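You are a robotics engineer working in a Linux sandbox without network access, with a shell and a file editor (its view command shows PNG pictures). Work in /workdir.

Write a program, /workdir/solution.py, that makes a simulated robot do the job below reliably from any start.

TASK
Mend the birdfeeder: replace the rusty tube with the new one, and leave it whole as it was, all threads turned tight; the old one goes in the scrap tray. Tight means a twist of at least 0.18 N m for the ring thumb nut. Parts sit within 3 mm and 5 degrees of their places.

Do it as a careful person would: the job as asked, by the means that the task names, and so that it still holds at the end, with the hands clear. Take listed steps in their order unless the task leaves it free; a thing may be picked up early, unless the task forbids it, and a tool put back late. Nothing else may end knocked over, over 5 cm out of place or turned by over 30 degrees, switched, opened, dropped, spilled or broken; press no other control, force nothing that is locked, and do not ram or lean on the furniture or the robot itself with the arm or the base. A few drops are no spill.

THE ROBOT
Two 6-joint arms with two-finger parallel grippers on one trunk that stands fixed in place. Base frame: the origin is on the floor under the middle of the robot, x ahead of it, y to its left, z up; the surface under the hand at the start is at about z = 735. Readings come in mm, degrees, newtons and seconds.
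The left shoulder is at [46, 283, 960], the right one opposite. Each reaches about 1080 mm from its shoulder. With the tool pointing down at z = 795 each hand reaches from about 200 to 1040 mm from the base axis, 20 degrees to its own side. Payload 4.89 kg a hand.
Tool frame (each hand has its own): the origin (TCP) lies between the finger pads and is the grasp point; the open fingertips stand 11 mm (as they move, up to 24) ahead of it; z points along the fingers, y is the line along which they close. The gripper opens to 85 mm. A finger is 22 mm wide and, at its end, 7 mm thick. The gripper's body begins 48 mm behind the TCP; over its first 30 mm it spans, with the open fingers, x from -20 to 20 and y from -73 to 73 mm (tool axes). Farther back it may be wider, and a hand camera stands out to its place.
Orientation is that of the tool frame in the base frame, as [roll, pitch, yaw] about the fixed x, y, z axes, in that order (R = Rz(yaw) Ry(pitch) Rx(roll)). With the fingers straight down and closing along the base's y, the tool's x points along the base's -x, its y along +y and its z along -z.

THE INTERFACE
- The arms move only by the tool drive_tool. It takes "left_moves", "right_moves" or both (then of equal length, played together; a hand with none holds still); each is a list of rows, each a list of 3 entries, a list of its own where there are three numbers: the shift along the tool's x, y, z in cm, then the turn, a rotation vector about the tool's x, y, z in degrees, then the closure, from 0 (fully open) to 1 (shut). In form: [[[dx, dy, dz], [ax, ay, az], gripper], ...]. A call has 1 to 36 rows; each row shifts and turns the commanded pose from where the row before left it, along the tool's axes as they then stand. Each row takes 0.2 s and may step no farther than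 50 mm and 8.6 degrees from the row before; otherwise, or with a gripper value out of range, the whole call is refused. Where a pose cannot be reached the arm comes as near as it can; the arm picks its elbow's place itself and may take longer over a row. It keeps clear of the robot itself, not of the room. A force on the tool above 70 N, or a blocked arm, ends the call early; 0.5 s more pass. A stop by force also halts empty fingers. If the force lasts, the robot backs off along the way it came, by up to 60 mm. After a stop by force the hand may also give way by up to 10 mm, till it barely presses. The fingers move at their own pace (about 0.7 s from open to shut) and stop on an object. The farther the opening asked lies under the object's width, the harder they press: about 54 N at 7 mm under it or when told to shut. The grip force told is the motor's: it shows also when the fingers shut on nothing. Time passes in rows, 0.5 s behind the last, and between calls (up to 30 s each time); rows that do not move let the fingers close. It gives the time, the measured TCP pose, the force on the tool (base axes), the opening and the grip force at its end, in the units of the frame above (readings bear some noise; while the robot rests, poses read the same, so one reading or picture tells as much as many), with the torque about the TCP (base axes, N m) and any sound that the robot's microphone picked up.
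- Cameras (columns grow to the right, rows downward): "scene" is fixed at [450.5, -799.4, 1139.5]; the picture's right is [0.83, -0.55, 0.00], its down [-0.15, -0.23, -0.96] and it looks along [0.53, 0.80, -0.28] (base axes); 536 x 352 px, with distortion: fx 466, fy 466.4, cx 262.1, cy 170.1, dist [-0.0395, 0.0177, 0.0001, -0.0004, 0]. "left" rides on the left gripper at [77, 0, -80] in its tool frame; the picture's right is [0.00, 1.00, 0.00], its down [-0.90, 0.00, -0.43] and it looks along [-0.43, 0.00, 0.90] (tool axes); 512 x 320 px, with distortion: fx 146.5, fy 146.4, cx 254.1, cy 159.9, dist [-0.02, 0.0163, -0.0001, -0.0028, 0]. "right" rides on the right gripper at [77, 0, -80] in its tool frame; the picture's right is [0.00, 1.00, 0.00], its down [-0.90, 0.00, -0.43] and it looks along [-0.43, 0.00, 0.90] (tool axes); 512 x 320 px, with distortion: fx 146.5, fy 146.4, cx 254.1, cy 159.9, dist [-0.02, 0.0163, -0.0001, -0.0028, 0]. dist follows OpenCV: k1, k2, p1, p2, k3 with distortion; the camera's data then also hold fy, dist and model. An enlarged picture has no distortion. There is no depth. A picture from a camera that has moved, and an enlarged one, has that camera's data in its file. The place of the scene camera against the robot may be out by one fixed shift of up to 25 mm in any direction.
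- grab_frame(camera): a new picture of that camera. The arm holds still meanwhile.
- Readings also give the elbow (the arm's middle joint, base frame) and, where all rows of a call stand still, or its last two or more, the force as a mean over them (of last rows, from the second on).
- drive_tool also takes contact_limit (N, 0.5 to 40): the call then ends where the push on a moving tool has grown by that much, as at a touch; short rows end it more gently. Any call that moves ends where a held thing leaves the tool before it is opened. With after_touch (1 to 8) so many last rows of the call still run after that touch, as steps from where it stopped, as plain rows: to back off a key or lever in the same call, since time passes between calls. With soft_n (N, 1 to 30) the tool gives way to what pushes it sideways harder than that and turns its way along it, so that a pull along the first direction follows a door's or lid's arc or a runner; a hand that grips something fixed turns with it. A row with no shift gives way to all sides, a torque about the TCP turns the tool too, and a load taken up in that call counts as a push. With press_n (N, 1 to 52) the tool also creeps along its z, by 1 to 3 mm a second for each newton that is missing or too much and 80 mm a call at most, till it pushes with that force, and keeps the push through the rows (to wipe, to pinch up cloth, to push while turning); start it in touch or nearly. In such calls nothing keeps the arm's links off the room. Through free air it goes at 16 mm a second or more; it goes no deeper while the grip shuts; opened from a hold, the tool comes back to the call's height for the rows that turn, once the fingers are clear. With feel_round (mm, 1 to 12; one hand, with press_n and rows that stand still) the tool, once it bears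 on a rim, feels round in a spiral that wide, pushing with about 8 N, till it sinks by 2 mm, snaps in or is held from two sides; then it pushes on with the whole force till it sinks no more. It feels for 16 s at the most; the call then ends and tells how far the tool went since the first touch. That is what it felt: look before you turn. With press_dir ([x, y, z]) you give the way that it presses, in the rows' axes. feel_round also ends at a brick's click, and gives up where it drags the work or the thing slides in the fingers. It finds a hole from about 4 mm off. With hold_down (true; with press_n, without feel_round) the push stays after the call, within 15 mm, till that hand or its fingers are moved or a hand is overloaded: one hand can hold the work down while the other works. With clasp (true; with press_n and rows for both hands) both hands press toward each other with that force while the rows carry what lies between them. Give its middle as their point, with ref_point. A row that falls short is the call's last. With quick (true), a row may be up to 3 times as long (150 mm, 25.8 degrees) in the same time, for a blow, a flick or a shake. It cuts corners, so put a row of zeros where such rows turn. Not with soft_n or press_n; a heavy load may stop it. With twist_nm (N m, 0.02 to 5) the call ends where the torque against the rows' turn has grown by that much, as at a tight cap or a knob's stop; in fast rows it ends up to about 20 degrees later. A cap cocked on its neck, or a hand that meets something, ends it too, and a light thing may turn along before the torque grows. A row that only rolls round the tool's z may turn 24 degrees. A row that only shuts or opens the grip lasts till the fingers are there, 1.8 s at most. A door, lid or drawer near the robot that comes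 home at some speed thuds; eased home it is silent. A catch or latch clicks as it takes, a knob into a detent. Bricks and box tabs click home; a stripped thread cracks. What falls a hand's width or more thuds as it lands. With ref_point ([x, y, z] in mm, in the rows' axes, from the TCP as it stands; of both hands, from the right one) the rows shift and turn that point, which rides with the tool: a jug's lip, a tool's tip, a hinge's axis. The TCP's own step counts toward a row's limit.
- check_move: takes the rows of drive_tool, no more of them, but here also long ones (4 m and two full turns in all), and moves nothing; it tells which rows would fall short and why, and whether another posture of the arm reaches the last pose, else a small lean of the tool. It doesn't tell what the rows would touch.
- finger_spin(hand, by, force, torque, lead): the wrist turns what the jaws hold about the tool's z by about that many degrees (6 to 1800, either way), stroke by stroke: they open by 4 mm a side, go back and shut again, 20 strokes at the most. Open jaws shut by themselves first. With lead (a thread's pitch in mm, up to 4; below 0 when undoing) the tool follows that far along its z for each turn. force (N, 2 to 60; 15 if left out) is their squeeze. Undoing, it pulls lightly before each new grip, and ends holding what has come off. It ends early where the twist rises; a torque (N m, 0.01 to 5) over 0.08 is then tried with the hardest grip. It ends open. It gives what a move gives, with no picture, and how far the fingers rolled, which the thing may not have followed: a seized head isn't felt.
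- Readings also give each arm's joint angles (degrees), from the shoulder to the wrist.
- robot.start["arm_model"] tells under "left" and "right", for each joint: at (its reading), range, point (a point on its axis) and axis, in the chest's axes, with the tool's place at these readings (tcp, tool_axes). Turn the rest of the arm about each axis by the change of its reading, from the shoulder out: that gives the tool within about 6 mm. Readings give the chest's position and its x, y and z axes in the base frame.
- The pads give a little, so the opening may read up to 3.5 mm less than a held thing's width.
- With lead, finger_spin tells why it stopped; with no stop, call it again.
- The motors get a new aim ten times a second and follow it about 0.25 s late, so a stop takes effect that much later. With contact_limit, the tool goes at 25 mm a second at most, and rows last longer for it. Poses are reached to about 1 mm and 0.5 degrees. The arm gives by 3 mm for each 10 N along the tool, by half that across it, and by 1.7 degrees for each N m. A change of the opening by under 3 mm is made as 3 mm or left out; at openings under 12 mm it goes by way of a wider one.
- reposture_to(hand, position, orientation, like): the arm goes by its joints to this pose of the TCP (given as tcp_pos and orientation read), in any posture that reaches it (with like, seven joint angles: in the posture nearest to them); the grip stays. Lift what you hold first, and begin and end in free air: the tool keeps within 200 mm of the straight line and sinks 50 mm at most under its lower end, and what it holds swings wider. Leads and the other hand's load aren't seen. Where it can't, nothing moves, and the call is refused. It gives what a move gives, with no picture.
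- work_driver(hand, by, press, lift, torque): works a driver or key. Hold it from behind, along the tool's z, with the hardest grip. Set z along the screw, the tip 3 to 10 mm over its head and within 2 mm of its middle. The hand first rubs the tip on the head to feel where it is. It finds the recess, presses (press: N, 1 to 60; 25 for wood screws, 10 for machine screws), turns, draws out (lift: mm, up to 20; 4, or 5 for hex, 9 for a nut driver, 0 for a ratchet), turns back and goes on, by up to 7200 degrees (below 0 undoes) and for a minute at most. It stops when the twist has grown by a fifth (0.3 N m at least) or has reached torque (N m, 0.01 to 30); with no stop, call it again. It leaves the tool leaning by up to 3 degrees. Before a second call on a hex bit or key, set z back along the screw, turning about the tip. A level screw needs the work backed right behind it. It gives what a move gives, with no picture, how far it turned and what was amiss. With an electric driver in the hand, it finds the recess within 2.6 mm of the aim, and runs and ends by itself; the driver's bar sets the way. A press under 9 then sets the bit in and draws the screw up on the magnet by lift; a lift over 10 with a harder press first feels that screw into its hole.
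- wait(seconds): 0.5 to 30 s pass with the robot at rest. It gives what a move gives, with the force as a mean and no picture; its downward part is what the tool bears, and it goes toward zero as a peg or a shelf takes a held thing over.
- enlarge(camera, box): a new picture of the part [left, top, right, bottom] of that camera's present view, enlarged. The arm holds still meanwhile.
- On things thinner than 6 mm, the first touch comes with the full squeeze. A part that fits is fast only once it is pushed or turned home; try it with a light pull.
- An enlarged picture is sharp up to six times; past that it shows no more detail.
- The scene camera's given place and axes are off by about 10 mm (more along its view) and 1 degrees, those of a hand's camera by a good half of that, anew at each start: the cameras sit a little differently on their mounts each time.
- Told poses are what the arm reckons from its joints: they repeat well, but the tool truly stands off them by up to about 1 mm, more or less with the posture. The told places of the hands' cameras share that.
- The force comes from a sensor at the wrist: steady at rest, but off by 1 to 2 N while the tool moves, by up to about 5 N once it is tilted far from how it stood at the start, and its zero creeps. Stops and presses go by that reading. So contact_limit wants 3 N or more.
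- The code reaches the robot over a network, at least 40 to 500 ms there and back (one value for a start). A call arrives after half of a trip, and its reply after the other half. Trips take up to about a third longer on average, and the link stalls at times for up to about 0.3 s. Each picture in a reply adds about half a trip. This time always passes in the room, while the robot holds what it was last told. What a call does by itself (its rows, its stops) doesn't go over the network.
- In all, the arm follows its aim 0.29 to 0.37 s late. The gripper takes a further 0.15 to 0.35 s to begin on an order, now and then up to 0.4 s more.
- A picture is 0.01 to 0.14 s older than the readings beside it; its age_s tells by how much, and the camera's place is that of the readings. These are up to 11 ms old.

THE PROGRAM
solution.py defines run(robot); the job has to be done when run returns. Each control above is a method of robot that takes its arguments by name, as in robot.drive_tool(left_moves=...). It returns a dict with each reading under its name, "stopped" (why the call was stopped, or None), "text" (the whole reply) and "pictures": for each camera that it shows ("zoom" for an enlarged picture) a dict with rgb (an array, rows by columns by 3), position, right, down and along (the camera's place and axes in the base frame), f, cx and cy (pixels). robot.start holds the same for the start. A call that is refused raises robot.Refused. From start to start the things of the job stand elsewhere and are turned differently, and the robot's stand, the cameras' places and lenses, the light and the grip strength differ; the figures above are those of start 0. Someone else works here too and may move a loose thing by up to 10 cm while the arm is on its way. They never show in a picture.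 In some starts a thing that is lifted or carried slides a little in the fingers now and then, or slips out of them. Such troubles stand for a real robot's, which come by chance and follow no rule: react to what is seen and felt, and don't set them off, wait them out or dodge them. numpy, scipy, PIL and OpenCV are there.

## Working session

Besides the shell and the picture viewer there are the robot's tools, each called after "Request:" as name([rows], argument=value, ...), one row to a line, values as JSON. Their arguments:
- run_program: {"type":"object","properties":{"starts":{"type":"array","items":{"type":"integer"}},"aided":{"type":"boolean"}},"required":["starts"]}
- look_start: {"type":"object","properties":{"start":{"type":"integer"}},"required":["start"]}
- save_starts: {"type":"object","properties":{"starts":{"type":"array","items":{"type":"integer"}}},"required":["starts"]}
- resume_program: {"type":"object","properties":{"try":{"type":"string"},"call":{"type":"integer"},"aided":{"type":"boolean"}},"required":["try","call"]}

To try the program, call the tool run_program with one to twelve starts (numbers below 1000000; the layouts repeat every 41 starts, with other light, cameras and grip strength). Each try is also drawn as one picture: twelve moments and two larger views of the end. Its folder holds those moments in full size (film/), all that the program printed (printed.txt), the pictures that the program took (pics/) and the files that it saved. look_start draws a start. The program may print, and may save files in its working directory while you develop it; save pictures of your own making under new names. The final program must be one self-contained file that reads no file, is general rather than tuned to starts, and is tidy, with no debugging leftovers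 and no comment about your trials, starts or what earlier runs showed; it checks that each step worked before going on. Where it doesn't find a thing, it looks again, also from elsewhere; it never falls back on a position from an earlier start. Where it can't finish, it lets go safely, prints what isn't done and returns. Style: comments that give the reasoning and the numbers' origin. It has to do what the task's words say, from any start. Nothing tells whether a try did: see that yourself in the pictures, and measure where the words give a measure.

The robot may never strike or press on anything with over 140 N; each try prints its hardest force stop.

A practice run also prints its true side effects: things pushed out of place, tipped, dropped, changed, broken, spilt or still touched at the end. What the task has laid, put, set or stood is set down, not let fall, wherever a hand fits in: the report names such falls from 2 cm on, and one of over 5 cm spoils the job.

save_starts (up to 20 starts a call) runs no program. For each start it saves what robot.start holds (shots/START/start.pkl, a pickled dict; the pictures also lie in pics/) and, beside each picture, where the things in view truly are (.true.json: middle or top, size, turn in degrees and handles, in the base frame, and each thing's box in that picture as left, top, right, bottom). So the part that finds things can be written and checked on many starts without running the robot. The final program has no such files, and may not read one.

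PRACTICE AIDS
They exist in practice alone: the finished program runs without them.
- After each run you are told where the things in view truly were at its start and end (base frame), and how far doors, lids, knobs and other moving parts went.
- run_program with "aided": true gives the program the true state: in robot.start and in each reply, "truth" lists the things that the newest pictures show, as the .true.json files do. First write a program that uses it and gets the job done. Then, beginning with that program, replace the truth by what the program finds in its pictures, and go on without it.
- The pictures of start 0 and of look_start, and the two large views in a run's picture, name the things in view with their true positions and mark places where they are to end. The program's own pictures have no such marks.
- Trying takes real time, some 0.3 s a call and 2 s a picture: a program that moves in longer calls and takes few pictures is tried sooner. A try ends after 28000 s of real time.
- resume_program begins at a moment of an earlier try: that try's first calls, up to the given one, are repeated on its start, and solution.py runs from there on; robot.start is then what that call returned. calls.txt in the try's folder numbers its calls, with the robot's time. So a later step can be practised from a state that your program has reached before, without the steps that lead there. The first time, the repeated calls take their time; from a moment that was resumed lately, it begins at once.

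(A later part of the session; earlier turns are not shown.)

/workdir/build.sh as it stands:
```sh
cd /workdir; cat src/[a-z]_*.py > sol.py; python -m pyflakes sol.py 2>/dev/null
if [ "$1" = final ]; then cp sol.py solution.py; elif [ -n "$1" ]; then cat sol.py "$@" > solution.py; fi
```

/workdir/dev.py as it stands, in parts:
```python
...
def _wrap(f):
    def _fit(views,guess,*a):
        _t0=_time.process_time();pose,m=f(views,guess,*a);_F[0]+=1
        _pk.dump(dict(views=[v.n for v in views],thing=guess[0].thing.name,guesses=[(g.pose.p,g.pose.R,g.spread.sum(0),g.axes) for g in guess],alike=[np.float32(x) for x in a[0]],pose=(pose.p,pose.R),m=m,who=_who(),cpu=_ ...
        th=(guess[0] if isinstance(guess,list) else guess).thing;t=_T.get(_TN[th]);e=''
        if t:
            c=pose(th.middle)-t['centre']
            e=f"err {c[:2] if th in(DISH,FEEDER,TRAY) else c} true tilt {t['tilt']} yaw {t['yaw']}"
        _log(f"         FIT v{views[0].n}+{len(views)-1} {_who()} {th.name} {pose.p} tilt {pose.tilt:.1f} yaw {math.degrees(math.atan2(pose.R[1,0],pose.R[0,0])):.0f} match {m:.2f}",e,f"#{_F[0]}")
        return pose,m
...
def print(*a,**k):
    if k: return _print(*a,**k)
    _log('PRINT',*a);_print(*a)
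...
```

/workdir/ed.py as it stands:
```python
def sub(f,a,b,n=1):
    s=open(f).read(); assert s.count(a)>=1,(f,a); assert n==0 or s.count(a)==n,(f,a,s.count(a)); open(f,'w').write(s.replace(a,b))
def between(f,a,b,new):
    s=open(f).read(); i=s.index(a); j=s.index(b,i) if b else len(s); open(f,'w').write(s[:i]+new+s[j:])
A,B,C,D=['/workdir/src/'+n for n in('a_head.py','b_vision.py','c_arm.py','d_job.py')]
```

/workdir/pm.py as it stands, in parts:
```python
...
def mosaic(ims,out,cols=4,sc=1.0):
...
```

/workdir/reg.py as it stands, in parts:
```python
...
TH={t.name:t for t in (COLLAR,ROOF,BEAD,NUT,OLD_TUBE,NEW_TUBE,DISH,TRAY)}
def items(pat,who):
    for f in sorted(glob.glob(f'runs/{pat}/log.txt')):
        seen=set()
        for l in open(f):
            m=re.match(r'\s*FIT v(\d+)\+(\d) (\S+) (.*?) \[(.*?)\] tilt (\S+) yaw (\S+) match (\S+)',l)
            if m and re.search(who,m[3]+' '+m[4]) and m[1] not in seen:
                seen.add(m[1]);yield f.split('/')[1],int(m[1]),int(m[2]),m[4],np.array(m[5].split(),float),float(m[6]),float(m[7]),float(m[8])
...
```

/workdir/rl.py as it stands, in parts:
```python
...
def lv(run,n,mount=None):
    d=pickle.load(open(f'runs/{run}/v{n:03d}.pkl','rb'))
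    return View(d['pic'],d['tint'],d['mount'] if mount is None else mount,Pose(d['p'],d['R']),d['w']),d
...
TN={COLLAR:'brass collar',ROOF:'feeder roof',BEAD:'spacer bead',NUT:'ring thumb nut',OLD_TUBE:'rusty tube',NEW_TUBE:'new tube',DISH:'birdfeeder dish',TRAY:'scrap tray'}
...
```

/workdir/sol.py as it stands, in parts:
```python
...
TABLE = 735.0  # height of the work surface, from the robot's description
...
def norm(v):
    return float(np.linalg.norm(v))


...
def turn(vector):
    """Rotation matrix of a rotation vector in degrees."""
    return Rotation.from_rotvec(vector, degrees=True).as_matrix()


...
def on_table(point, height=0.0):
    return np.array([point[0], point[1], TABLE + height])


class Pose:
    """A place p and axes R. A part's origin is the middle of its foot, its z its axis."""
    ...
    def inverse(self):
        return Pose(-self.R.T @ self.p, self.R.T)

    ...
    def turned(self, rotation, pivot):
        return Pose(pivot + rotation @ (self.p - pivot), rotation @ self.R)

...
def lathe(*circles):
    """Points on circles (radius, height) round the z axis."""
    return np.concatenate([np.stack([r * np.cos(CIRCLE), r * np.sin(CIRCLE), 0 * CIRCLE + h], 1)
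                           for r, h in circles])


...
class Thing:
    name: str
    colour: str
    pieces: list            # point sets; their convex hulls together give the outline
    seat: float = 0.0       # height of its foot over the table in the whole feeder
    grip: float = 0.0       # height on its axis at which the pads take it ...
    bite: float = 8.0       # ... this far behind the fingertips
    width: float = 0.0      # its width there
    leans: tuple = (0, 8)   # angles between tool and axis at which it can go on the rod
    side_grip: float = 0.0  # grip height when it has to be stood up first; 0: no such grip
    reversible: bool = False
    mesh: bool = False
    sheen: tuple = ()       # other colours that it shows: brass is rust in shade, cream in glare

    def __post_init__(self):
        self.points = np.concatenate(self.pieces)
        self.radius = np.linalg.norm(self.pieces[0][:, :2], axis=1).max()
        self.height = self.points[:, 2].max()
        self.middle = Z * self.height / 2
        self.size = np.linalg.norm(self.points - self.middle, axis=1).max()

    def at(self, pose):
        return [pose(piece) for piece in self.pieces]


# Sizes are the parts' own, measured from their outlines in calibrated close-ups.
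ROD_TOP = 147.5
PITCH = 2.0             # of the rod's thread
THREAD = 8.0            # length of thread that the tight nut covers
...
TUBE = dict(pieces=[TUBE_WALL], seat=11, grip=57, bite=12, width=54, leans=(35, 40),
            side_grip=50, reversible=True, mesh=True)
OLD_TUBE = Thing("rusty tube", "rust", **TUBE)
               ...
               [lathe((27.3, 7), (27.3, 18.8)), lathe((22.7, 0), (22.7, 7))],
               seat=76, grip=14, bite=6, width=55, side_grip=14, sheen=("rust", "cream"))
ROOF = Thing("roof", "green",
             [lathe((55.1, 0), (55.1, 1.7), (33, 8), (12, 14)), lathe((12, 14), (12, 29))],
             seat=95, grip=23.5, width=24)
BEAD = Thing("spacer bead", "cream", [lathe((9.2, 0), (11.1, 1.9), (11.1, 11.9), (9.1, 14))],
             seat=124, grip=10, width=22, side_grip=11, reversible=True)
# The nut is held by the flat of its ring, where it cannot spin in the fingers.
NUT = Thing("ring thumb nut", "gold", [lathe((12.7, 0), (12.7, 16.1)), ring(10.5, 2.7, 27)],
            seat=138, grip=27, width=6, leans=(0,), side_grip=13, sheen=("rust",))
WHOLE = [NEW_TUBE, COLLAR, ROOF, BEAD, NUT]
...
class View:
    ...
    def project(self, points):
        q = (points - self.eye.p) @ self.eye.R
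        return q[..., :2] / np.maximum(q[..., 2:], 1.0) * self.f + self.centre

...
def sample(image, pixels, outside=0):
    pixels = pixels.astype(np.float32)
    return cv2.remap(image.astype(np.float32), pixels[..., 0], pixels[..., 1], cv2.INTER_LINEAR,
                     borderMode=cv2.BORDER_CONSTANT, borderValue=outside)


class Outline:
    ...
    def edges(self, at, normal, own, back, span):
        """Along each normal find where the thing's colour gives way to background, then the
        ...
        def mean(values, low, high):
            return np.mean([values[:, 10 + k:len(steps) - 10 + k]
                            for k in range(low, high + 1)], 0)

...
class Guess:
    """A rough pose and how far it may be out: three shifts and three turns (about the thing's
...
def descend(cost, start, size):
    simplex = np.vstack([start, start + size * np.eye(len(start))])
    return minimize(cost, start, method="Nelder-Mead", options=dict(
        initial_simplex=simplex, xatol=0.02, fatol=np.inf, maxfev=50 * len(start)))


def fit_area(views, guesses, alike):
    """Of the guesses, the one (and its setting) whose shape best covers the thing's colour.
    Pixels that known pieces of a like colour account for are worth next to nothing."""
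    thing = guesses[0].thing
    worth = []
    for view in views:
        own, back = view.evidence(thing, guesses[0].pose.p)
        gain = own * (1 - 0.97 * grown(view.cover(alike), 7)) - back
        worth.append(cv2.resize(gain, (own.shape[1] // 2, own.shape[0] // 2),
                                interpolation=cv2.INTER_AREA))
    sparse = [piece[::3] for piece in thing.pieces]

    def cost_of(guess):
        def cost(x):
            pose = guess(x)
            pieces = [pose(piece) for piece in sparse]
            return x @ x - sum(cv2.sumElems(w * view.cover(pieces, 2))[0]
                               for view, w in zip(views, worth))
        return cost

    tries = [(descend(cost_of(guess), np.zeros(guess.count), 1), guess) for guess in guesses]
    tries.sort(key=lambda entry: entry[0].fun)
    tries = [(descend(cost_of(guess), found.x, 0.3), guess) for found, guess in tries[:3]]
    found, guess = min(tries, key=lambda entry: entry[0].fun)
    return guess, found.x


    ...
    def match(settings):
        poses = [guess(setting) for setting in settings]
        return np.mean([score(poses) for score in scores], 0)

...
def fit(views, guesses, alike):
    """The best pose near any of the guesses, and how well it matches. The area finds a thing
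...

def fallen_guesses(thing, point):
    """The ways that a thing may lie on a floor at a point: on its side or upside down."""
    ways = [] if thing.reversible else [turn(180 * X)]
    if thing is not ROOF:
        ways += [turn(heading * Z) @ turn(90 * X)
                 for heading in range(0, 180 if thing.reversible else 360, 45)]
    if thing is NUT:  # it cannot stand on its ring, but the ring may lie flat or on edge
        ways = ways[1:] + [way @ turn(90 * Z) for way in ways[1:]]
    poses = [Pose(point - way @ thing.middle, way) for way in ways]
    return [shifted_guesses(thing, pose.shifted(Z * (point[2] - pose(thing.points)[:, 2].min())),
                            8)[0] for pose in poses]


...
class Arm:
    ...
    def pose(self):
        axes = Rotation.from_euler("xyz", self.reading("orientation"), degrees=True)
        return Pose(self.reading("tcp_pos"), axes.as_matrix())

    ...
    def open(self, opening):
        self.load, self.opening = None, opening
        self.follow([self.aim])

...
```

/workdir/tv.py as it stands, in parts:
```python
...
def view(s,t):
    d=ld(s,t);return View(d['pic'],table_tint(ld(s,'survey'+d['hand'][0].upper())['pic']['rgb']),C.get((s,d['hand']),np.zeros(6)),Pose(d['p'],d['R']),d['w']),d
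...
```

```bash
cd /workdir; for s in 2 4 5 6 7 13; do echo == $s; grep -h "FIT.*examine" runs/016_start$s/log.txt | head -12 | sed -E 's/ +/ /g; s/examine<find<\w+//; s/true tilt/tt/' | cut -c1-150; done; ls runs/016_start13 | grep -v pkl; cat pm.py
```

```text
== 2
 FIT v20+3  new tube [999.5 241.8 735. ] tilt 0.0 yaw 0 match 0.08 err [139.5 -28.2 0. ] tt 0 yaw -18.0 #5
 FIT v20+3  new tube [999.8 283.6 762. ] tilt 90.0 yaw -13 match 0.09 err [131.6 -21.4 -9. ] tt 0 yaw -18.0 #6
 FIT v20+3  new tube [996.6 237.1 731.1] tilt 14.4 yaw 0 match 0.12 err [134. -24.3 -5.1] tt 0 yaw -18.0 #7
 FIT v24+3  new tube [860.3 271. 735. ] tilt 0.0 yaw 0 match 0.75 err [0.3 1. 0. ] tt 0 yaw -18.0 #8
 FIT v24+3  new tube [878.1 307.2 762. ] tilt 90.0 yaw 4 match 0.16 err [20.8 1.3 -9. ] tt 0 yaw -18.0 #9
 FIT v24+3  new tube [859.6 271.1 735.5] tilt 0.9 yaw 0 match 0.74 err [0.1 0.9 0.5] tt 0 yaw -18.0 #10
 FIT v49+3  roof [840.9 102.4 830. ] tilt 0.0 yaw 0 match 0.07 err [ 73.9 -133.6 91.5] tt 148 yaw 155.0 #41
 FIT v49+3  roof [824.4 132.1 725.5] tilt 41.6 yaw 8 match 0.35 err [ 63.4 -111.4 -16.7] tt 148 yaw 155.0 #42
 FIT v54+3  roof [771.8 237.9 735. ] tilt 0.0 yaw 0 match 0.22 err [ 4.8 1.9 -3.5] tt 148 yaw 155.0 #43
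 FIT v54+3  roof [763.8 243.8 764. ] tilt 180.0 yaw 0 match 0.13 err [-3.2 7.8 -3.5] tt 148 yaw 155.0 #44
 FIT v54+3  roof [764. 242.6 763.1] tilt 31.9 yaw 3 match 0.96 err [-6.1 13.6 22.4] tt 148 yaw 155.0 #45
 FIT v88+3  roof [770.7 237.4 735. ] tilt 0.0 yaw 0 match 0.24 err [ 3.7 1.4 -3.5] tt 148 yaw 155.0 #80
== 4
 FIT v20+3  new tube [875.3 178.4 735. ] tilt 0.0 yaw 0 match 0.07 err [ 137.3 -130.6 0. ] tt 0 yaw -89.0 #6
 FIT v20+3  new tube [874.2 220.8 762. ] tilt 90.0 yaw -9 match 0.14 err [ 130.4 -123.7 -9. ] tt 0 yaw -89.0 #7
 FIT v20+3  new tube [900.6 215.6 762.4] tilt 89.8 yaw -10 match 0.18 err [ 156.4 -128.9 -8.5] tt 0 yaw -89.0 #8
 FIT v24+3  new tube [739.1 308.8 735. ] tilt 0.0 yaw 0 match 0.80 err [ 1.1 -0.2 0. ] tt 0 yaw -89.0 #9
 FIT v24+3  new tube [754.2 344.9 762. ] tilt 90.0 yaw -1 match 0.23 err [15.9 -0.1 -9. ] tt 0 yaw -89.0 #10
 FIT v24+3  new tube [739.5 308.8 734.6] tilt 0.1 yaw -0 match 0.78 err [ 1.4 -0.2 -0.4] tt 0 yaw -89.0 #11
 FIT v45+3  spacer bead [747.5 94.6 859. ] tilt 0.0 yaw 0 match 0.01 err [ 212.5 -281.4 124. ] tt 0 yaw -112.0 #37
 FIT v45+3  spacer bead [747. 94.3 856.9] tilt 0.0 yaw 0 match 0.00 err [ 212. -281.7 121.9] tt 0 yaw -112.0 #38
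 FIT v50+3  spacer bead [591.4 101.6 735. ] tilt 0.0 yaw 0 match 0.06 err [ 56.4 -274.4 0. ] tt 0 yaw -112.0 #39
 FIT v50+3  spacer bead [587.1 105.1 746.1] tilt 90.0 yaw -1 match 0.06 err [ 51.9 -277.9 4.1] tt 0 yaw -112.0 #40
 FIT v50+3  spacer bead [587.1 100.6 741.1] tilt 3.7 yaw -0 match 0.09 err [ 52.5 -275.1 6.1] tt 0 yaw -112.0 #41
 FIT v54+3  spacer bead [885.6 155.3 735. ] tilt 0.0 yaw 0 match 0.11 err [ 350.6 -220.7 0. ] tt 0 yaw -112.0 #42
== 5
 FIT v20+3  new tube [726.7 285.8 735. ] tilt 0.0 yaw 0 match 0.75 err [-0.3 0.8 0. ] tt 0 yaw -156.0 #7
 FIT v20+3  new tube [735.7 319.3 762. ] tilt 90.0 yaw -6 match 0.18 err [ 5.2 -1.5 -9. ] tt 0 yaw -156.0 #8
 FIT v20+3  new tube [727.4 285.8 733.9] tilt 0.1 yaw 0 match 0.79 err [ 0.4 0.8 -1.1] tt 0 yaw -156.0 #9
 FIT v38+3  ring thumb nut [744.9 66. 735. ] tilt 0.0 yaw -2 match 0.24 err [13.9 -5. 7.1] tt 88 yaw 97.0 #30
 FIT v38+3  ring thumb nut [749.5 64.2 748.2] tilt 90.0 yaw -65 match 0.76 err [-0.4 -0. 0.2] tt 88 yaw 97.0 #31
 FIT v38+3  ring thumb nut [750. 64. 746.8] tilt 89.2 yaw -96 match 0.90 err [ 0.1 -0.2 -0.9] tt 88 yaw 97.0 #32
== 6
 FIT v20+3  new tube [896.3 153.6 735. ] tilt 0.0 yaw 0 match 0.82 err [0.3 0.6 0. ] tt 0 yaw -147.0 #4
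 FIT v20+3  new tube [914.4 185.3 762. ] tilt 90.0 yaw -10 match 0.18 err [11.9 -3.1 -9. ] tt 0 yaw -147.0 #5
 FIT v20+3  new tube [896.8 153.5 734.4] tilt 0.1 yaw -0 match 0.84 err [ 0.8 0.5 -0.6] tt 0 yaw -147.0 #6
 FIT v76+3  roof [750.1 96.4 735. ] tilt 0.0 yaw 0 match 0.32 err [ 4.1 -4.6 -14.5] tt 17 yaw -88.0 #73
 FIT v76+3  roof [744.3 97.1 764. ] tilt 180.0 yaw 0 match 0.17 err [ -1.7 -3.9 -14.5] tt 17 yaw -88.0 #74
 FIT v76+3  roof [747.5 97.8 751. ] tilt 16.8 yaw 1 match 0.74 err [-0.2 0.6 0.9] tt 17 yaw -88.0 #75
 FIT v98+3  ring thumb nut [799.8 0.5 873. ] tilt 0.0 yaw 120 match 0.00 err [129.8 -81.5 146.1] tt 92 yaw -115.0 #96
 FIT v98+3  ring thumb nut [799.8 0.5 873. ] tilt 0.0 yaw 120 match 0.00 err [129.8 -81.5 146.1] tt 92 yaw -115.0 #97
 FIT v103+3  ring thumb nut [681.7 78.3 735. ] tilt 0.0 yaw 3 match 0.25 err [11.7 -3.7 8.1] tt 92 yaw -115.0 #98
 FIT v103+3  ring thumb nut [687.9 74.5 747.7] tilt 90.0 yaw -119 match 0.59 err [0.3 2.3 0.7] tt 92 yaw -115.0 #99
 FIT v103+3  ring thumb nut [688.3 75.1 748.3] tilt 92.2 yaw -115 match 0.99 err [-0.2 1. 0.5] tt 92 yaw -115.0 #100
== 7
 FIT v20+3  new tube [939.3 185.1 735. ] tilt 0.0 yaw 0 match 0.07 err [106.3 -34.9 0. ] tt 0 yaw 52.0 #5
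 FIT v20+3  new tube [947.1 143.3 762. ] tilt 90.0 yaw 170 match 0.15 err [120.1 -41.2 -9. ] tt 0 yaw 52.0 #6
 FIT v20+3  new tube [955.2 141.8 766.2] tilt 90.4 yaw 170 match 0.18 err [128.2 -42.7 -5. ] tt 0 yaw 52.0 #7
 FIT v24+3  new tube [834.7 220.8 735. ] tilt 0.0 yaw 0 match 0.78 err [1.7 0.8 0. ] tt 0 yaw 52.0 #8
 FIT v24+3  new tube [819.8 262.2 762. ] tilt 90.0 yaw -2 match 0.14 err [-14.5 6.2 -9. ] tt 0 yaw 52.0 #9
 FIT v24+3  new tube [835. 220.8 734.8] tilt 0.2 yaw 0 match 0.78 err [ 1.9 0.9 -0.2] tt 0 yaw 52.0 #10
 FIT v72+3  brass collar [735.6 27.2 811. ] tilt 0.0 yaw 0 match 0.03 err [-27.4 21.2 56.4] tt 160 yaw 10.0 #69
 FIT v72+3  brass collar [760.2 2.6 749.5] tilt 20.0 yaw -2 match 0.65 err [-0.7 -1. -5.7] tt 160 yaw 10.0 #70
== 13
 FIT v20+3  new tube [764.7 406.3 735. ] tilt 0.0 yaw 0 match 0.69 err [ 0.7 -0.7 0. ] tt 0 yaw 67.0 #8
 FIT v20+3  new tube [783.3 453.5 762. ] tilt 90.0 yaw -6 match 0.19 err [15.2 10.8 -9. ] tt 0 yaw 67.0 #9
 FIT v20+3  new tube [764.9 406.3 734.9] tilt 0.2 yaw 0 match 0.70 err [ 0.8 -0.7 -0.1] tt 0 yaw 67.0 #10
 FIT v49+3  roof [1013.7 236.8 735. ] tilt 0.0 yaw 0 match 0.23 err [301.7 51.8 -51.5] tt 71 yaw -114.0 #43
 FIT v49+3  roof [998.9 231.5 764. ] tilt 180.0 yaw 0 match 0.10 err [286.9 46.5 -51.5] tt 71 yaw -114.0 #44
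 FIT v49+3  roof [1019.3 238. 730.1] tilt 4.4 yaw -0 match 0.25 err [308.4 53.5 -56.4] tt 71 yaw -114.0 #45
 FIT v55+3  roof [1009.8 234.8 735. ] tilt 0.0 yaw 0 match 0.15 err [297.8 49.8 -51.5] tt 71 yaw -114.0 #46
 FIT v55+3  roof [998. 229.8 764. ] tilt 180.0 yaw 0 match 0.07 err [286. 44.8 -51.5] tt 71 yaw -114.0 #47
 FIT v55+3  roof [1008.1 235.1 732.3] tilt 59.0 yaw -1 match 0.16 err [283.7 50. -61.3] tt 71 yaw -114.0 #48
 FIT v60+3  roof [1009.7 235.5 735. ] tilt 0.0 yaw 0 match 0.15 err [297.7 50.5 -51.5] tt 71 yaw -114.0 #49
 FIT v60+3  roof [999.1 231.1 764. ] tilt 180.0 yaw 0 match 0.06 err [287.1 46.1 -51.5] tt 71 yaw -114.0 #50
 FIT v60+3  roof [1016.1 236.9 731. ] tilt 7.3 yaw -0 match 0.19 err [305.9 52.3 -55.7] tt 71 yaw -114.0 #51
calls.txt
film
film.png
log.txt
pics
printed.txt
solution.py
import sys,pickle,cv2,numpy as np,glob,re
def mosaic(ims,out,cols=4,sc=1.0):
    ims=[(n,cv2.resize(np.ascontiguousarray(i),None,fx=sc,fy=sc,interpolation=cv2.INTER_AREA if sc<1 else cv2.INTER_CUBIC)) for n,i in ims]
    H=max(i.shape[0] for n,i in ims);W=max(i.shape[1] for n,i in ims)
    rows=(len(ims)+cols-1)//cols
    M=np.zeros((rows*H,cols*W,3),np.uint8)
    for k,(n,i) in enumerate(ims):
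        i=i.copy();cv2.putText(i,n,(3,13),0,0.45,(255,255,0),1)
        M[k//cols*H:k//cols*H+i.shape[0],k%cols*W:k%cols*W+i.shape[1]]=i
    cv2.imwrite(out,M[...,::-1])
if __name__=='__main__':
    out,cols,sc=sys.argv[1],int(sys.argv[2]),float(sys.argv[3])
    ims=[]
    for f in sys.argv[4:]:
        d=pickle.load(open(f,'rb'));ims.append((f.split('start')[-1][:-4],d['pic']['rgb'][::-1,::-1]))
    mosaic(ims,out,cols,sc)
```

```bash
cd /workdir; export OMP_NUM_THREADS=1; cat > t.py <<'E'
from rl import *
ims=[]
for run,n0 in (('016_start2',54),('016_start6',76),('016_start7',72)):
    for n in range(n0,n0+4):
        v,d=lv(run,n);im=(255*(v.rgb/255)**0.7).astype(np.uint8)[::-1,::-1]
        ims.append((f'{run[4:]} {n}',im[:,66:446]))
for n in (48,53,54,59):
    v,d=lv('016_start13',n);im=(255*(v.rgb/255)**0.7).astype(np.uint8)[::-1,::-1];print(n,d['who'],d['point'])
    ims.append((f'13 {n}',im[:,66:446]))
mosaic(ims,'v/a.png',4,1)
E
python t.py
```

```text
48 scan<find<recover [780. 200. 735.]
53 scan<find<recover [520. 200. 735.]
54 scan<find<recover [810.5 319.3 735. ]
59 scan<find<recover [780. 420. 735.]
```

View /workdir/v/a.png

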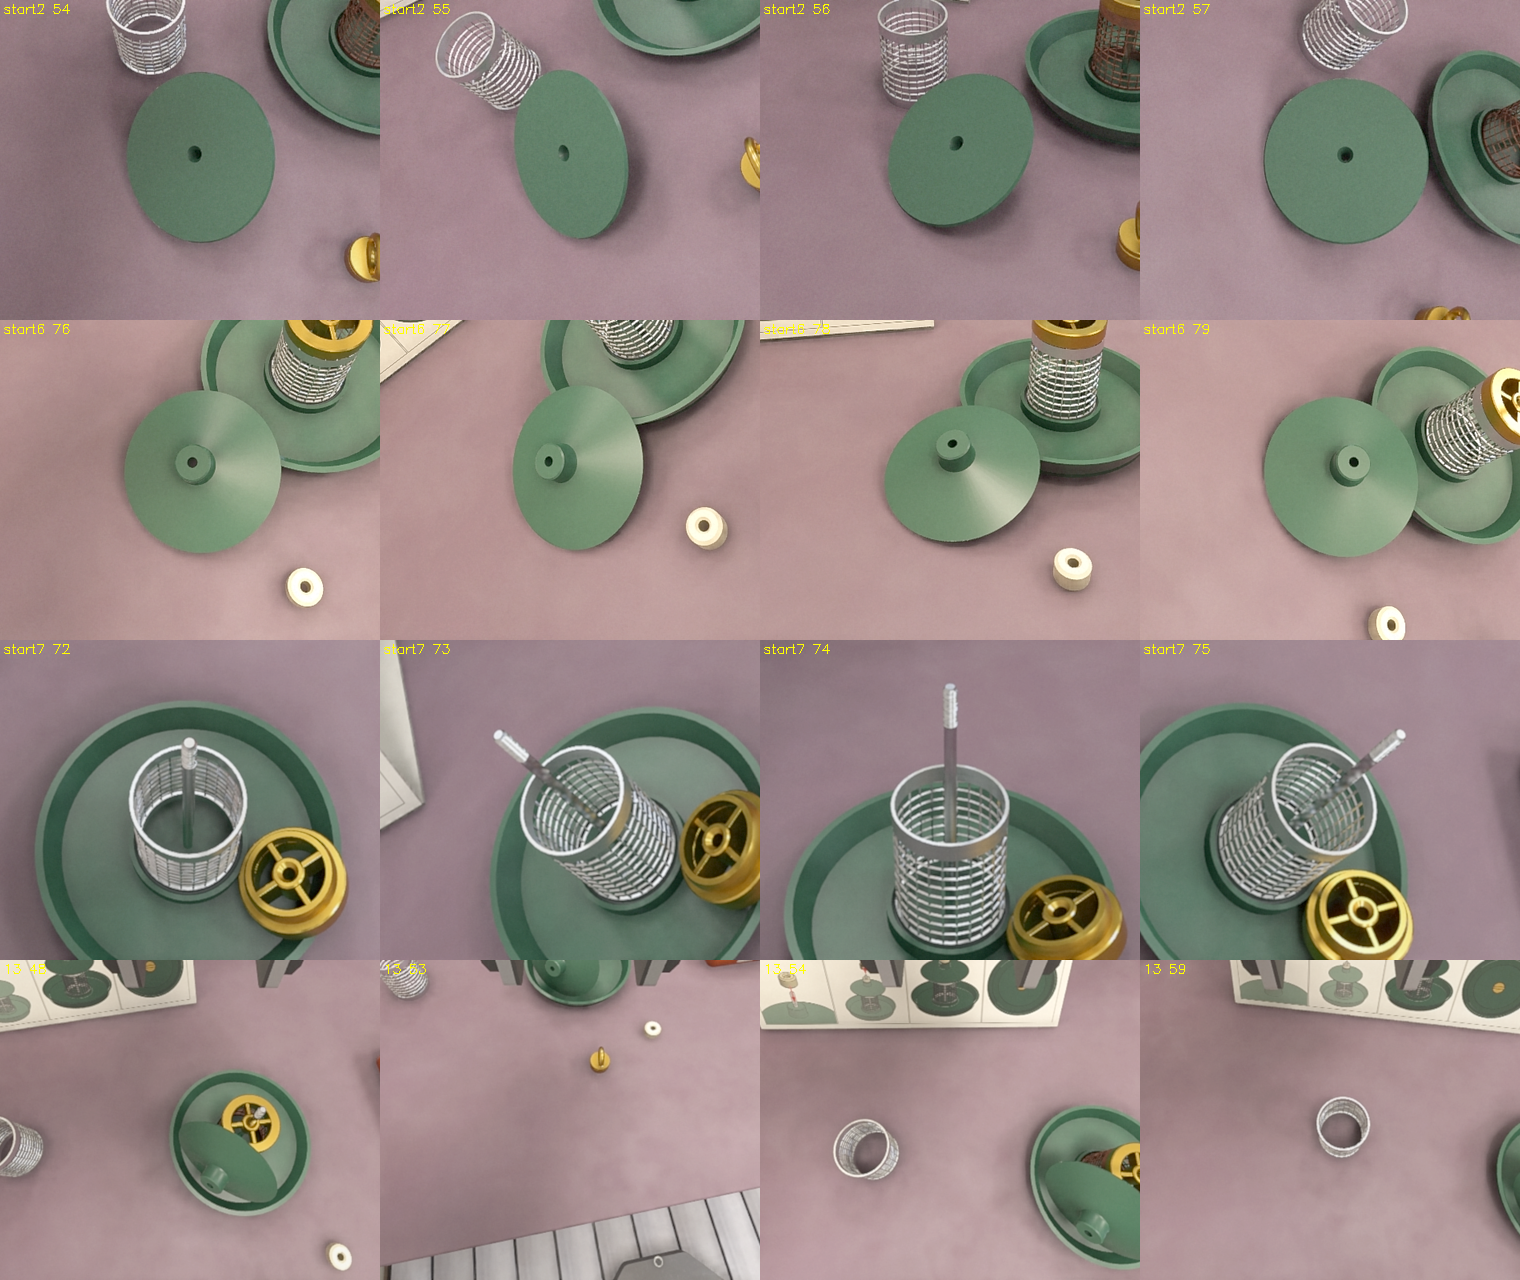

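```bash
cd /workdir; export OMP_NUM_THREADS=1; cp -r src src_v2; cat > t.py <<'E'
from ed import *
# ---------------- things
between(A,"    side_grip: float","    reversible: bool",'''    holds: tuple = ()       # pinches for when it lies askew: (y, z, slant from y toward z, width)
    bore: tuple = ()        # heights of the two ends of its hole, if only that tells its way up
''')
sub(A,'''        self.size = np.linalg.norm(self.points - self.middle, axis=1).max()
''','''        self.size = np.linalg.norm(self.points - self.middle, axis=1).max()
        # Let go with a tilt of up to 0.6 of its tipping angle, it settles on its foot.
        foot = np.linalg.norm(self.points[self.points[:, 2] < 0.1], axis=1).max()
        self.steady = 0.6 * math.degrees(math.atan2(foot, self.height / 2))
''')
sub(A,"side_grip=50, reversible=True, mesh=True)","holds=((0, 50, 0, 54), (0, 36, 0, 54)), reversible=True, mesh=True)")
sub(A,'''               seat=76, grip=14, bite=6, width=55, side_grip=14, sheen=("rust", "cream"))''',
'''               seat=76, grip=14, bite=6, width=55, bore=(0, 7), sheen=("rust", "cream"),
               holds=((0, 14, 0, 55), (0, 9, 0, 55), (-17, 9.4, 90, 19)))''')
sub(A,'''             [lathe((55.1, 0), (55.1, 1.7), (33, 8), (12, 14)), lathe((12, 14), (12, 29))],
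             seat=95, grip=23.5, width=24)''','''             [lathe((55.1, 0), (55.1, 1.7), (44, 4.9), (33, 8), (22, 11.1), (12, 14)),
              lathe((12, 14), (12, 29))],
             seat=95, grip=23.5, width=24, bore=(0, 29),
             holds=((0, 23.5, 0, 24), (0, 26, 0, 24), (-43, 2.6, 98, 7)))''')
sub(A,"width=22, side_grip=11, reversible=True)","width=22, reversible=True,\n             holds=((0, 7, 0, 22), (0, 11, 0, 22), (0, 7, 90, 14)))")
sub(A,'''leans=(0,), side_grip=13, sheen=("rust",))''','''leans=(0,), sheen=("rust",),
            holds=((0, 11, 0, 25), (0, 27, 0, 6), (0, 20, 90, 40)))''')
# ---------------- vision
sub(B,'''    tries = [(descend(cost_of(guess), np.zeros(guess.count), 1), guess) for guess in guesses]
''','''    guesses = sorted(guesses, key=lambda guess: cost_of(guess)(np.zeros(guess.count)))[:16]
    tries = [(descend(cost_of(guess), np.zeros(guess.count), 1), guess) for guess in guesses]
''')
between(B,"def fallen_guesses",None,'''def loose_guess(thing, pose):
    """The thing near a pose, free in every way that shows."""
    shift = thing.size / 6
    return Guess(thing, pose, (shift, shift, shift, 12, 12, 25 * (thing is NUT)), pose.R)


def hole_contrast(view, thing, pose):
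    """How clearly (0 to 1) the hole, 7 mm wide, shows at the end that faces the camera."""
    end = thing.bore[int(pose.inverse()(view.eye.p)[2] > 0)]
    inside, around = sample(np.log(view.rgb + 4), view.project(
        pose(lathe((1.5, end), (6, end))).reshape(2, -1, 3)))
    return math.tanh(np.percentile(np.linalg.norm(around - inside.mean(0), axis=1), 25) / 0.4)


def fit_fallen(views, thing, floor, span, alike):
    """Fit a thing that may lie in any way, with its middle within a span (to the sides, and
    upward) of a point. Random poses find its area; then both ways up are tried on the edges."""
    random = np.random.default_rng(0)
    middles = floor + span * random.uniform((-1, -1, 0), 1, (4000, 3))
    ways = Rotation.from_quat(random.normal(size=(4000, 4))).as_matrix()
    guess, x = fit_area(views, [loose_guess(thing, Pose(middle - way @ thing.middle, way))
                                for middle, way in zip(middles, ways)], alike)
    fits = [fit(views, [loose_guess(thing, end)], alike) for end in thing.ends(guess(x))]
    return max(fits, key=lambda found: found[1] + 0.3 * np.mean(
        [hole_contrast(view, thing, found[0]) if thing.bore else 0 for view in views]))
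''')
sub(A,'''        return [pose(piece) for piece in self.pieces]
''','''        return [pose(piece) for piece in self.pieces]

    def ends(self, pose):
        """A pose, and the same one turned end over end."""
        return [pose, pose.turned(turn(180 * pose.R[:, 0]), pose(self.middle))]
''')
E
python t.py; sh build.sh; cat > ff.py <<'E'
# replay every examine of runs with the general search
from reg import *
import time,sol
def cases(pat):
    for f in sorted(glob.glob(f'runs/{pat}/log.txt')):
        run=f.split('/')[1];seen={}
        for l in open(f):
            m=re.match(r'\s*FIT v(\d+)\+(\d) (\S*examine\S*) (.*?) \[.*match (\S+).*#(\d+)',l)
            if m: seen.setdefault((int(m[1]),int(m[2]),m[4]),[]).append((float(m[5]),int(m[6])))
        for (n,k,th),v in seen.items(): yield run,n,k,th,v
def go(c):
    run,n,k,th,v=c;th=TH[th];vs=[lv(run,n+i) for i in range(k+1)];d=vs[-1][1];views=[x for x,_ in vs]
    alike=[np.float64(a) for a in pickle.load(open(f'runs/{run}/f{v[0][1]:03d}.pkl','rb'))['alike']]
    pt=d['point'];rod=pt[2]>TABLE+60
    t0=time.time()
    p,m=fit_fallen(views,th,on_table(pt),np.array([70,70,150]) if rod else np.array([30,30,th.size+20]),alike)
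    t=d['truth'].get(TN[th]);c=p(th.points);c=(c.max(0)+c.min(0))/2
    hc=[np.mean([hole_contrast(x,th,q) for x in views]) for q in [p]] if th.bore else ''
    return f"{run[4:]:8s} v{n:<3d} {th.name[-6:]:6s} old {max(v)[0]:.2f} new {m:.2f} tilt {p.tilt:5.1f} true {t and t['tilt']} err {t and p(th.middle)-t['centre']} low {p(th.points)[:,2].min()-TABLE:.1f} {np.round(hc,2) if th.bore else ''} {time.time()-t0:.0f}s"
if __name__=='__main__':
    cs=[c for c in cases(sys.argv[1]) if re.search(sys.argv[2],f'{c[0]} {c[1]} {c[3]} {max(c[4])[0]}')]
    print(len(cs))
    for r in Pool(2).imap(go,cs[:int(sys.argv[3])]): print(r,flush=True)
E
timeout 570 python ff.py '016*' 'start(2 (49|54|88) |4 |5 |6 |7 |13 (49|20)|9 \d+ new|37 \d+ roof|8 \d+ spac)' 40
```

```text
37
start13  v20  w tube old 0.70 new 0.70 tilt   0.3 true 0 err [ 0.6 -0.7  0.3] low 0.2  6s
start13  v49  roof   old 0.25 new 0.26 tilt  63.5 true 71 err [258.1  48.  -20.2] low -9.9 [0.] 2s
start2   v49  roof   old 0.35 new 0.39 tilt 136.2 true 148 err [  32.7 -123.   -32.5] low -43.4 [0.1] 2s
start2   v54  roof   old 0.96 new 0.95 tilt 148.0 true 148 err [-0.2  0.4 -0.7] low -1.4 [1.] 2s
start2   v88  roof   old 0.96 new 0.96 tilt 148.1 true 148 err [-0.4  0.5 -0.5] low -1.1 [1.] 2s
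start37  v50  roof   old 0.49 new 0.49 tilt   0.3 true 0 err [ 0.5 -0.   1.7] low 95.9 [0.8] 3s
start4   v20  w tube old 0.18 new 0.06 tilt  67.5 true 0 err [ 167.2 -136.1  -46.4] low -49.1  6s
start4   v24  w tube old 0.80 new 0.75 tilt   0.0 true 0 err [ 1.4 -0.2 -0.3] low -0.4  6s
start4   v45  r bead old 0.01 new 0.00 tilt  24.2 true 0 err [ 178.7 -223.9    1.8] low -1.4  2s
start4   v50  r bead old 0.09 new 0.06 tilt 140.6 true 0 err [  73.5 -288.8   -7.8] low -12.0  2s
start4   v54  r bead old 0.25 new 0.28 tilt 107.1 true 0 err [ 376.4 -226.    69.8] low 64.8  2s
start4   v58  r bead old 0.21 new 0.00 tilt  68.8 true 0 err [ 334.1 -212.6   21.4] low 16.2  2s
start4   v63  r bead old 0.21 new 0.33 tilt  96.7 true 0 err [ 375.  -227.4   64.3] low 59.7  2s
start4   v67  r bead old 0.13 new 0.00 tilt  86.1 true 0 err [ 268.3 -211.5   -3.9] low -8.3  1s
start4   v72  r bead old 0.18 new 0.19 tilt 168.8 true 0 err [ 462.1 -241.7   56.2] low 54.5  2s
start4   v76  r bead old 0.21 new 0.14 tilt 116.9 true 0 err [ 377.2 -228.4   60. ] low 54.8  2s
start4   v80  r bead old 0.00 new 0.00 tilt  55.6 true 0 err [ 191.2 -271.    20.8] low 15.7  2s
start4   v85  r bead old 0.50 new 0.21 tilt  71.0 true 0 err [400.6 175.   37.1] low 32.0  2s
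start4   v89  r bead old 0.00 new 0.00 tilt  65.4 true 0 err [ 220.  -286.8  -11.7] low -16.9  2s
start4   v93  r bead old 0.00 new 0.00 tilt 121.9 true 0 err [ 152.6 -300.    -6.8] low -11.8  1s
start4   v98  r bead old 0.30 new 0.29 tilt  85.0 true 0 err [ 375.  -227.1   65.1] low 60.6  2s
start4   v103 r bead old 0.98 new 0.89 tilt 133.3 true 0 err [ 0.6 -0.2  0.3] low -4.1  2s
start4   v118 y tube old 0.91 new 0.89 tilt 178.6 true 0 err [ 0.3 -0.4 -1.8] low -2.5  2s
start5   v20  w tube old 0.79 new 0.77 tilt   0.1 true 0 err [ 0.3  0.8 -0.9] low -0.9  7s
start5   v38  mb nut old 0.90 new 0.88 tilt  89.3 true 88 err [ 0.1 -0.2 -0.9] low -1.0  3s
start6   v20  w tube old 0.84 new 0.88 tilt   0.2 true 0 err [ 1.   0.4 -0.9] low -1.0  6s
start6   v76  roof   old 0.74 new 0.73 tilt  16.8 true 17 err [-0.2  0.7  0.9] low 0.1 [1.] 2s
start6   v98  mb nut old 0.00 new 0.00 tilt  24.2 true 92 err [ 93.3 -28.7  -3.2] low -14.8  2s
start6   v103 mb nut old 0.99 new 0.99 tilt  92.1 true 92 err [-0.2  1.   0.5] low -0.1  3s
start7   v20  w tube old 0.18 new 0.04 tilt 164.7 true 0 err [143.4 -44.3 -51.3] low -57.2  6s
start7   v24  w tube old 0.78 new 0.78 tilt   0.2 true 0 err [1.5 1.  0.3] low 0.3  7s
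start7   v72  collar old 0.65 new 0.84 tilt 158.0 true 160 err [ 0.9  0.7 -0.1] low 9.9 [1.] 2s
start8   v82  r bead old 0.94 new 0.97 tilt   1.0 true 0 err [ 0.  -0.3 -0.3] low -0.5  2s
start9   v20  w tube old 0.25 new 0.04 tilt 173.7 true 0 err [176.7 -58.8 -52.5] low -55.3  6s
start9   v24  w tube old 0.81 new 0.82 tilt   0.1 true 0 err [ 0.8 -0.9 -1.1] low -1.2  6s
start9   v64  w tube old 0.13 new 0.01 tilt  47.9 true 180 err [145.  -37.8 -15.7] low -23.9  6s
start9   v69  w tube old 0.86 new 0.83 tilt   0.1 true 180 err [-0.1 -0.6  0.5] low 0.4  6s
```

```bash
cd /workdir; export OMP_NUM_THREADS=1; cat > t.py <<'E'
from ed import *
sub(A,"width=22, reversible=True,\n","width=22, reversible=True, bore=(0, 14),\n")
sub(A,"# heights of the two ends of its hole, if only that tells its way up","# heights of the two ends of its hole, where its outline tells little")
sub(B,"np.zeros(guess.count)))[:16]","np.zeros(guess.count)))[:8]")
between(B,"def fit_fallen",None,'''def fit_fallen(views, thing, floor, span, alike):
    """Fit a thing that may lie in any way, with its middle within a span (to the sides, and
    upward) of a point. Random poses find its area. From above, a flat part has the same outline
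    either way up, so both are tried, and the place of its hole decides."""
    random, fits = np.random.default_rng(0), []
    for _ in range(2 if thing.mesh else 5):
        middles = floor + span * random.uniform((-1, -1, 0), 1, (1500, 3))
        ways = Rotation.from_quat(random.normal(size=(1500, 4))).as_matrix()
        guess, x = fit_area(views, [loose_guess(thing, Pose(middle - way @ thing.middle, way))
                                    for middle, way in zip(middles, ways)], alike)
        fits += [fit(views, [loose_guess(thing, end)], alike)
                 for end in thing.ends(guess(x))[:1 if thing.reversible else 2]]
    return max(fits, key=lambda found: found[1] + 0.3 * np.mean(
        [hole_contrast(view, thing, found[0]) if thing.bore else 0 for view in views]))
''')
E
python t.py; sh build.sh; timeout 570 python ff.py '016*' 'start(2 (49|54) |4 (103|118|24|85)|5 |6 |7 |9 \d+ new|37 \d+ roof|8 \d+ spac)' 40
```

```text
21
start2   v49  roof   old 0.35 new 0.35 tilt  42.8 true 148 err [  52.3 -143.   -16.6] low -46.7 [0.5] 6s
start2   v54  roof   old 0.96 new 0.96 tilt 148.1 true 148 err [-0.2  0.4 -0.7] low -1.4 [1.] 6s
start37  v50  roof   old 0.49 new 0.50 tilt   0.2 true 0 err [ 0.6 -0.   1.7] low 95.9 [0.9] 6s
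start4   v24  w tube old 0.80 new 0.76 tilt   0.0 true 0 err [ 1.4 -0.3 -0.3] low -0.3  6s
start4   v85  r bead old 0.50 new 0.22 tilt 106.6 true 0 err [400.2 175.1  36.2] low 31.2 [0.] 4s
start4   v103 r bead old 0.98 new 0.99 tilt   0.2 true 0 err [ 0.5 -0.2  0.5] low 0.5 [1.] 4s
start4   v118 y tube old 0.91 new 0.91 tilt   1.3 true 0 err [ 0.3 -0.4 -1.8] low -2.4  2s
start5   v20  w tube old 0.79 new 0.78 tilt   0.0 true 0 err [ 0.4  0.8 -1. ] low -1.0  6s
start5   v38  mb nut old 0.90 new 0.91 tilt  89.2 true 88 err [ 0.1 -0.2 -0.9] low -0.9  7s
start6   v20  w tube old 0.84 new 0.43 tilt   1.3 true 0 err [ 0.9  0.3 11.7] low 11.1  6s
start6   v76  roof   old 0.74 new 0.75 tilt  16.8 true 17 err [-0.2  0.7  0.9] low 0.2 [1.] 6s
start6   v98  mb nut old 0.00 new 0.00 tilt  97.0 true 92 err [ 63.7 -50.8  -9.6] low -9.7  6s
start6   v103 mb nut old 0.99 new 0.99 tilt  92.1 true 92 err [-0.2  1.   0.5] low -0.1  7s
start7   v20  w tube old 0.18 new 0.04 tilt 164.9 true 0 err [130.2 -38.7 -42.8] low -48.6  6s
start7   v24  w tube old 0.78 new 0.78 tilt   0.2 true 0 err [1.4 1.  0.4] low 0.3  6s
start7   v72  collar old 0.65 new 0.83 tilt 158.1 true 160 err [ 0.9  0.7 -0.1] low 10.0 [1.] 6s
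start8   v82  r bead old 0.94 new 0.98 tilt 179.2 true 0 err [ 0.  -0.3 -0.5] low -0.6 [1.] 4s
start9   v20  w tube old 0.25 new 0.05 tilt  16.3 true 0 err [172.7 -57.5 -59.2] low -65.3  5s
start9   v24  w tube old 0.81 new 0.82 tilt   0.1 true 0 err [ 0.9 -0.9 -1.3] low -1.3  6s
start9   v64  w tube old 0.13 new 0.05 tilt  74.8 true 180 err [162.1 -31.2 -30.1] low -29.6  6s
start9   v69  w tube old 0.86 new 0.82 tilt   0.1 true 180 err [-0.1 -0.6  0.4] low 0.4  6s
```

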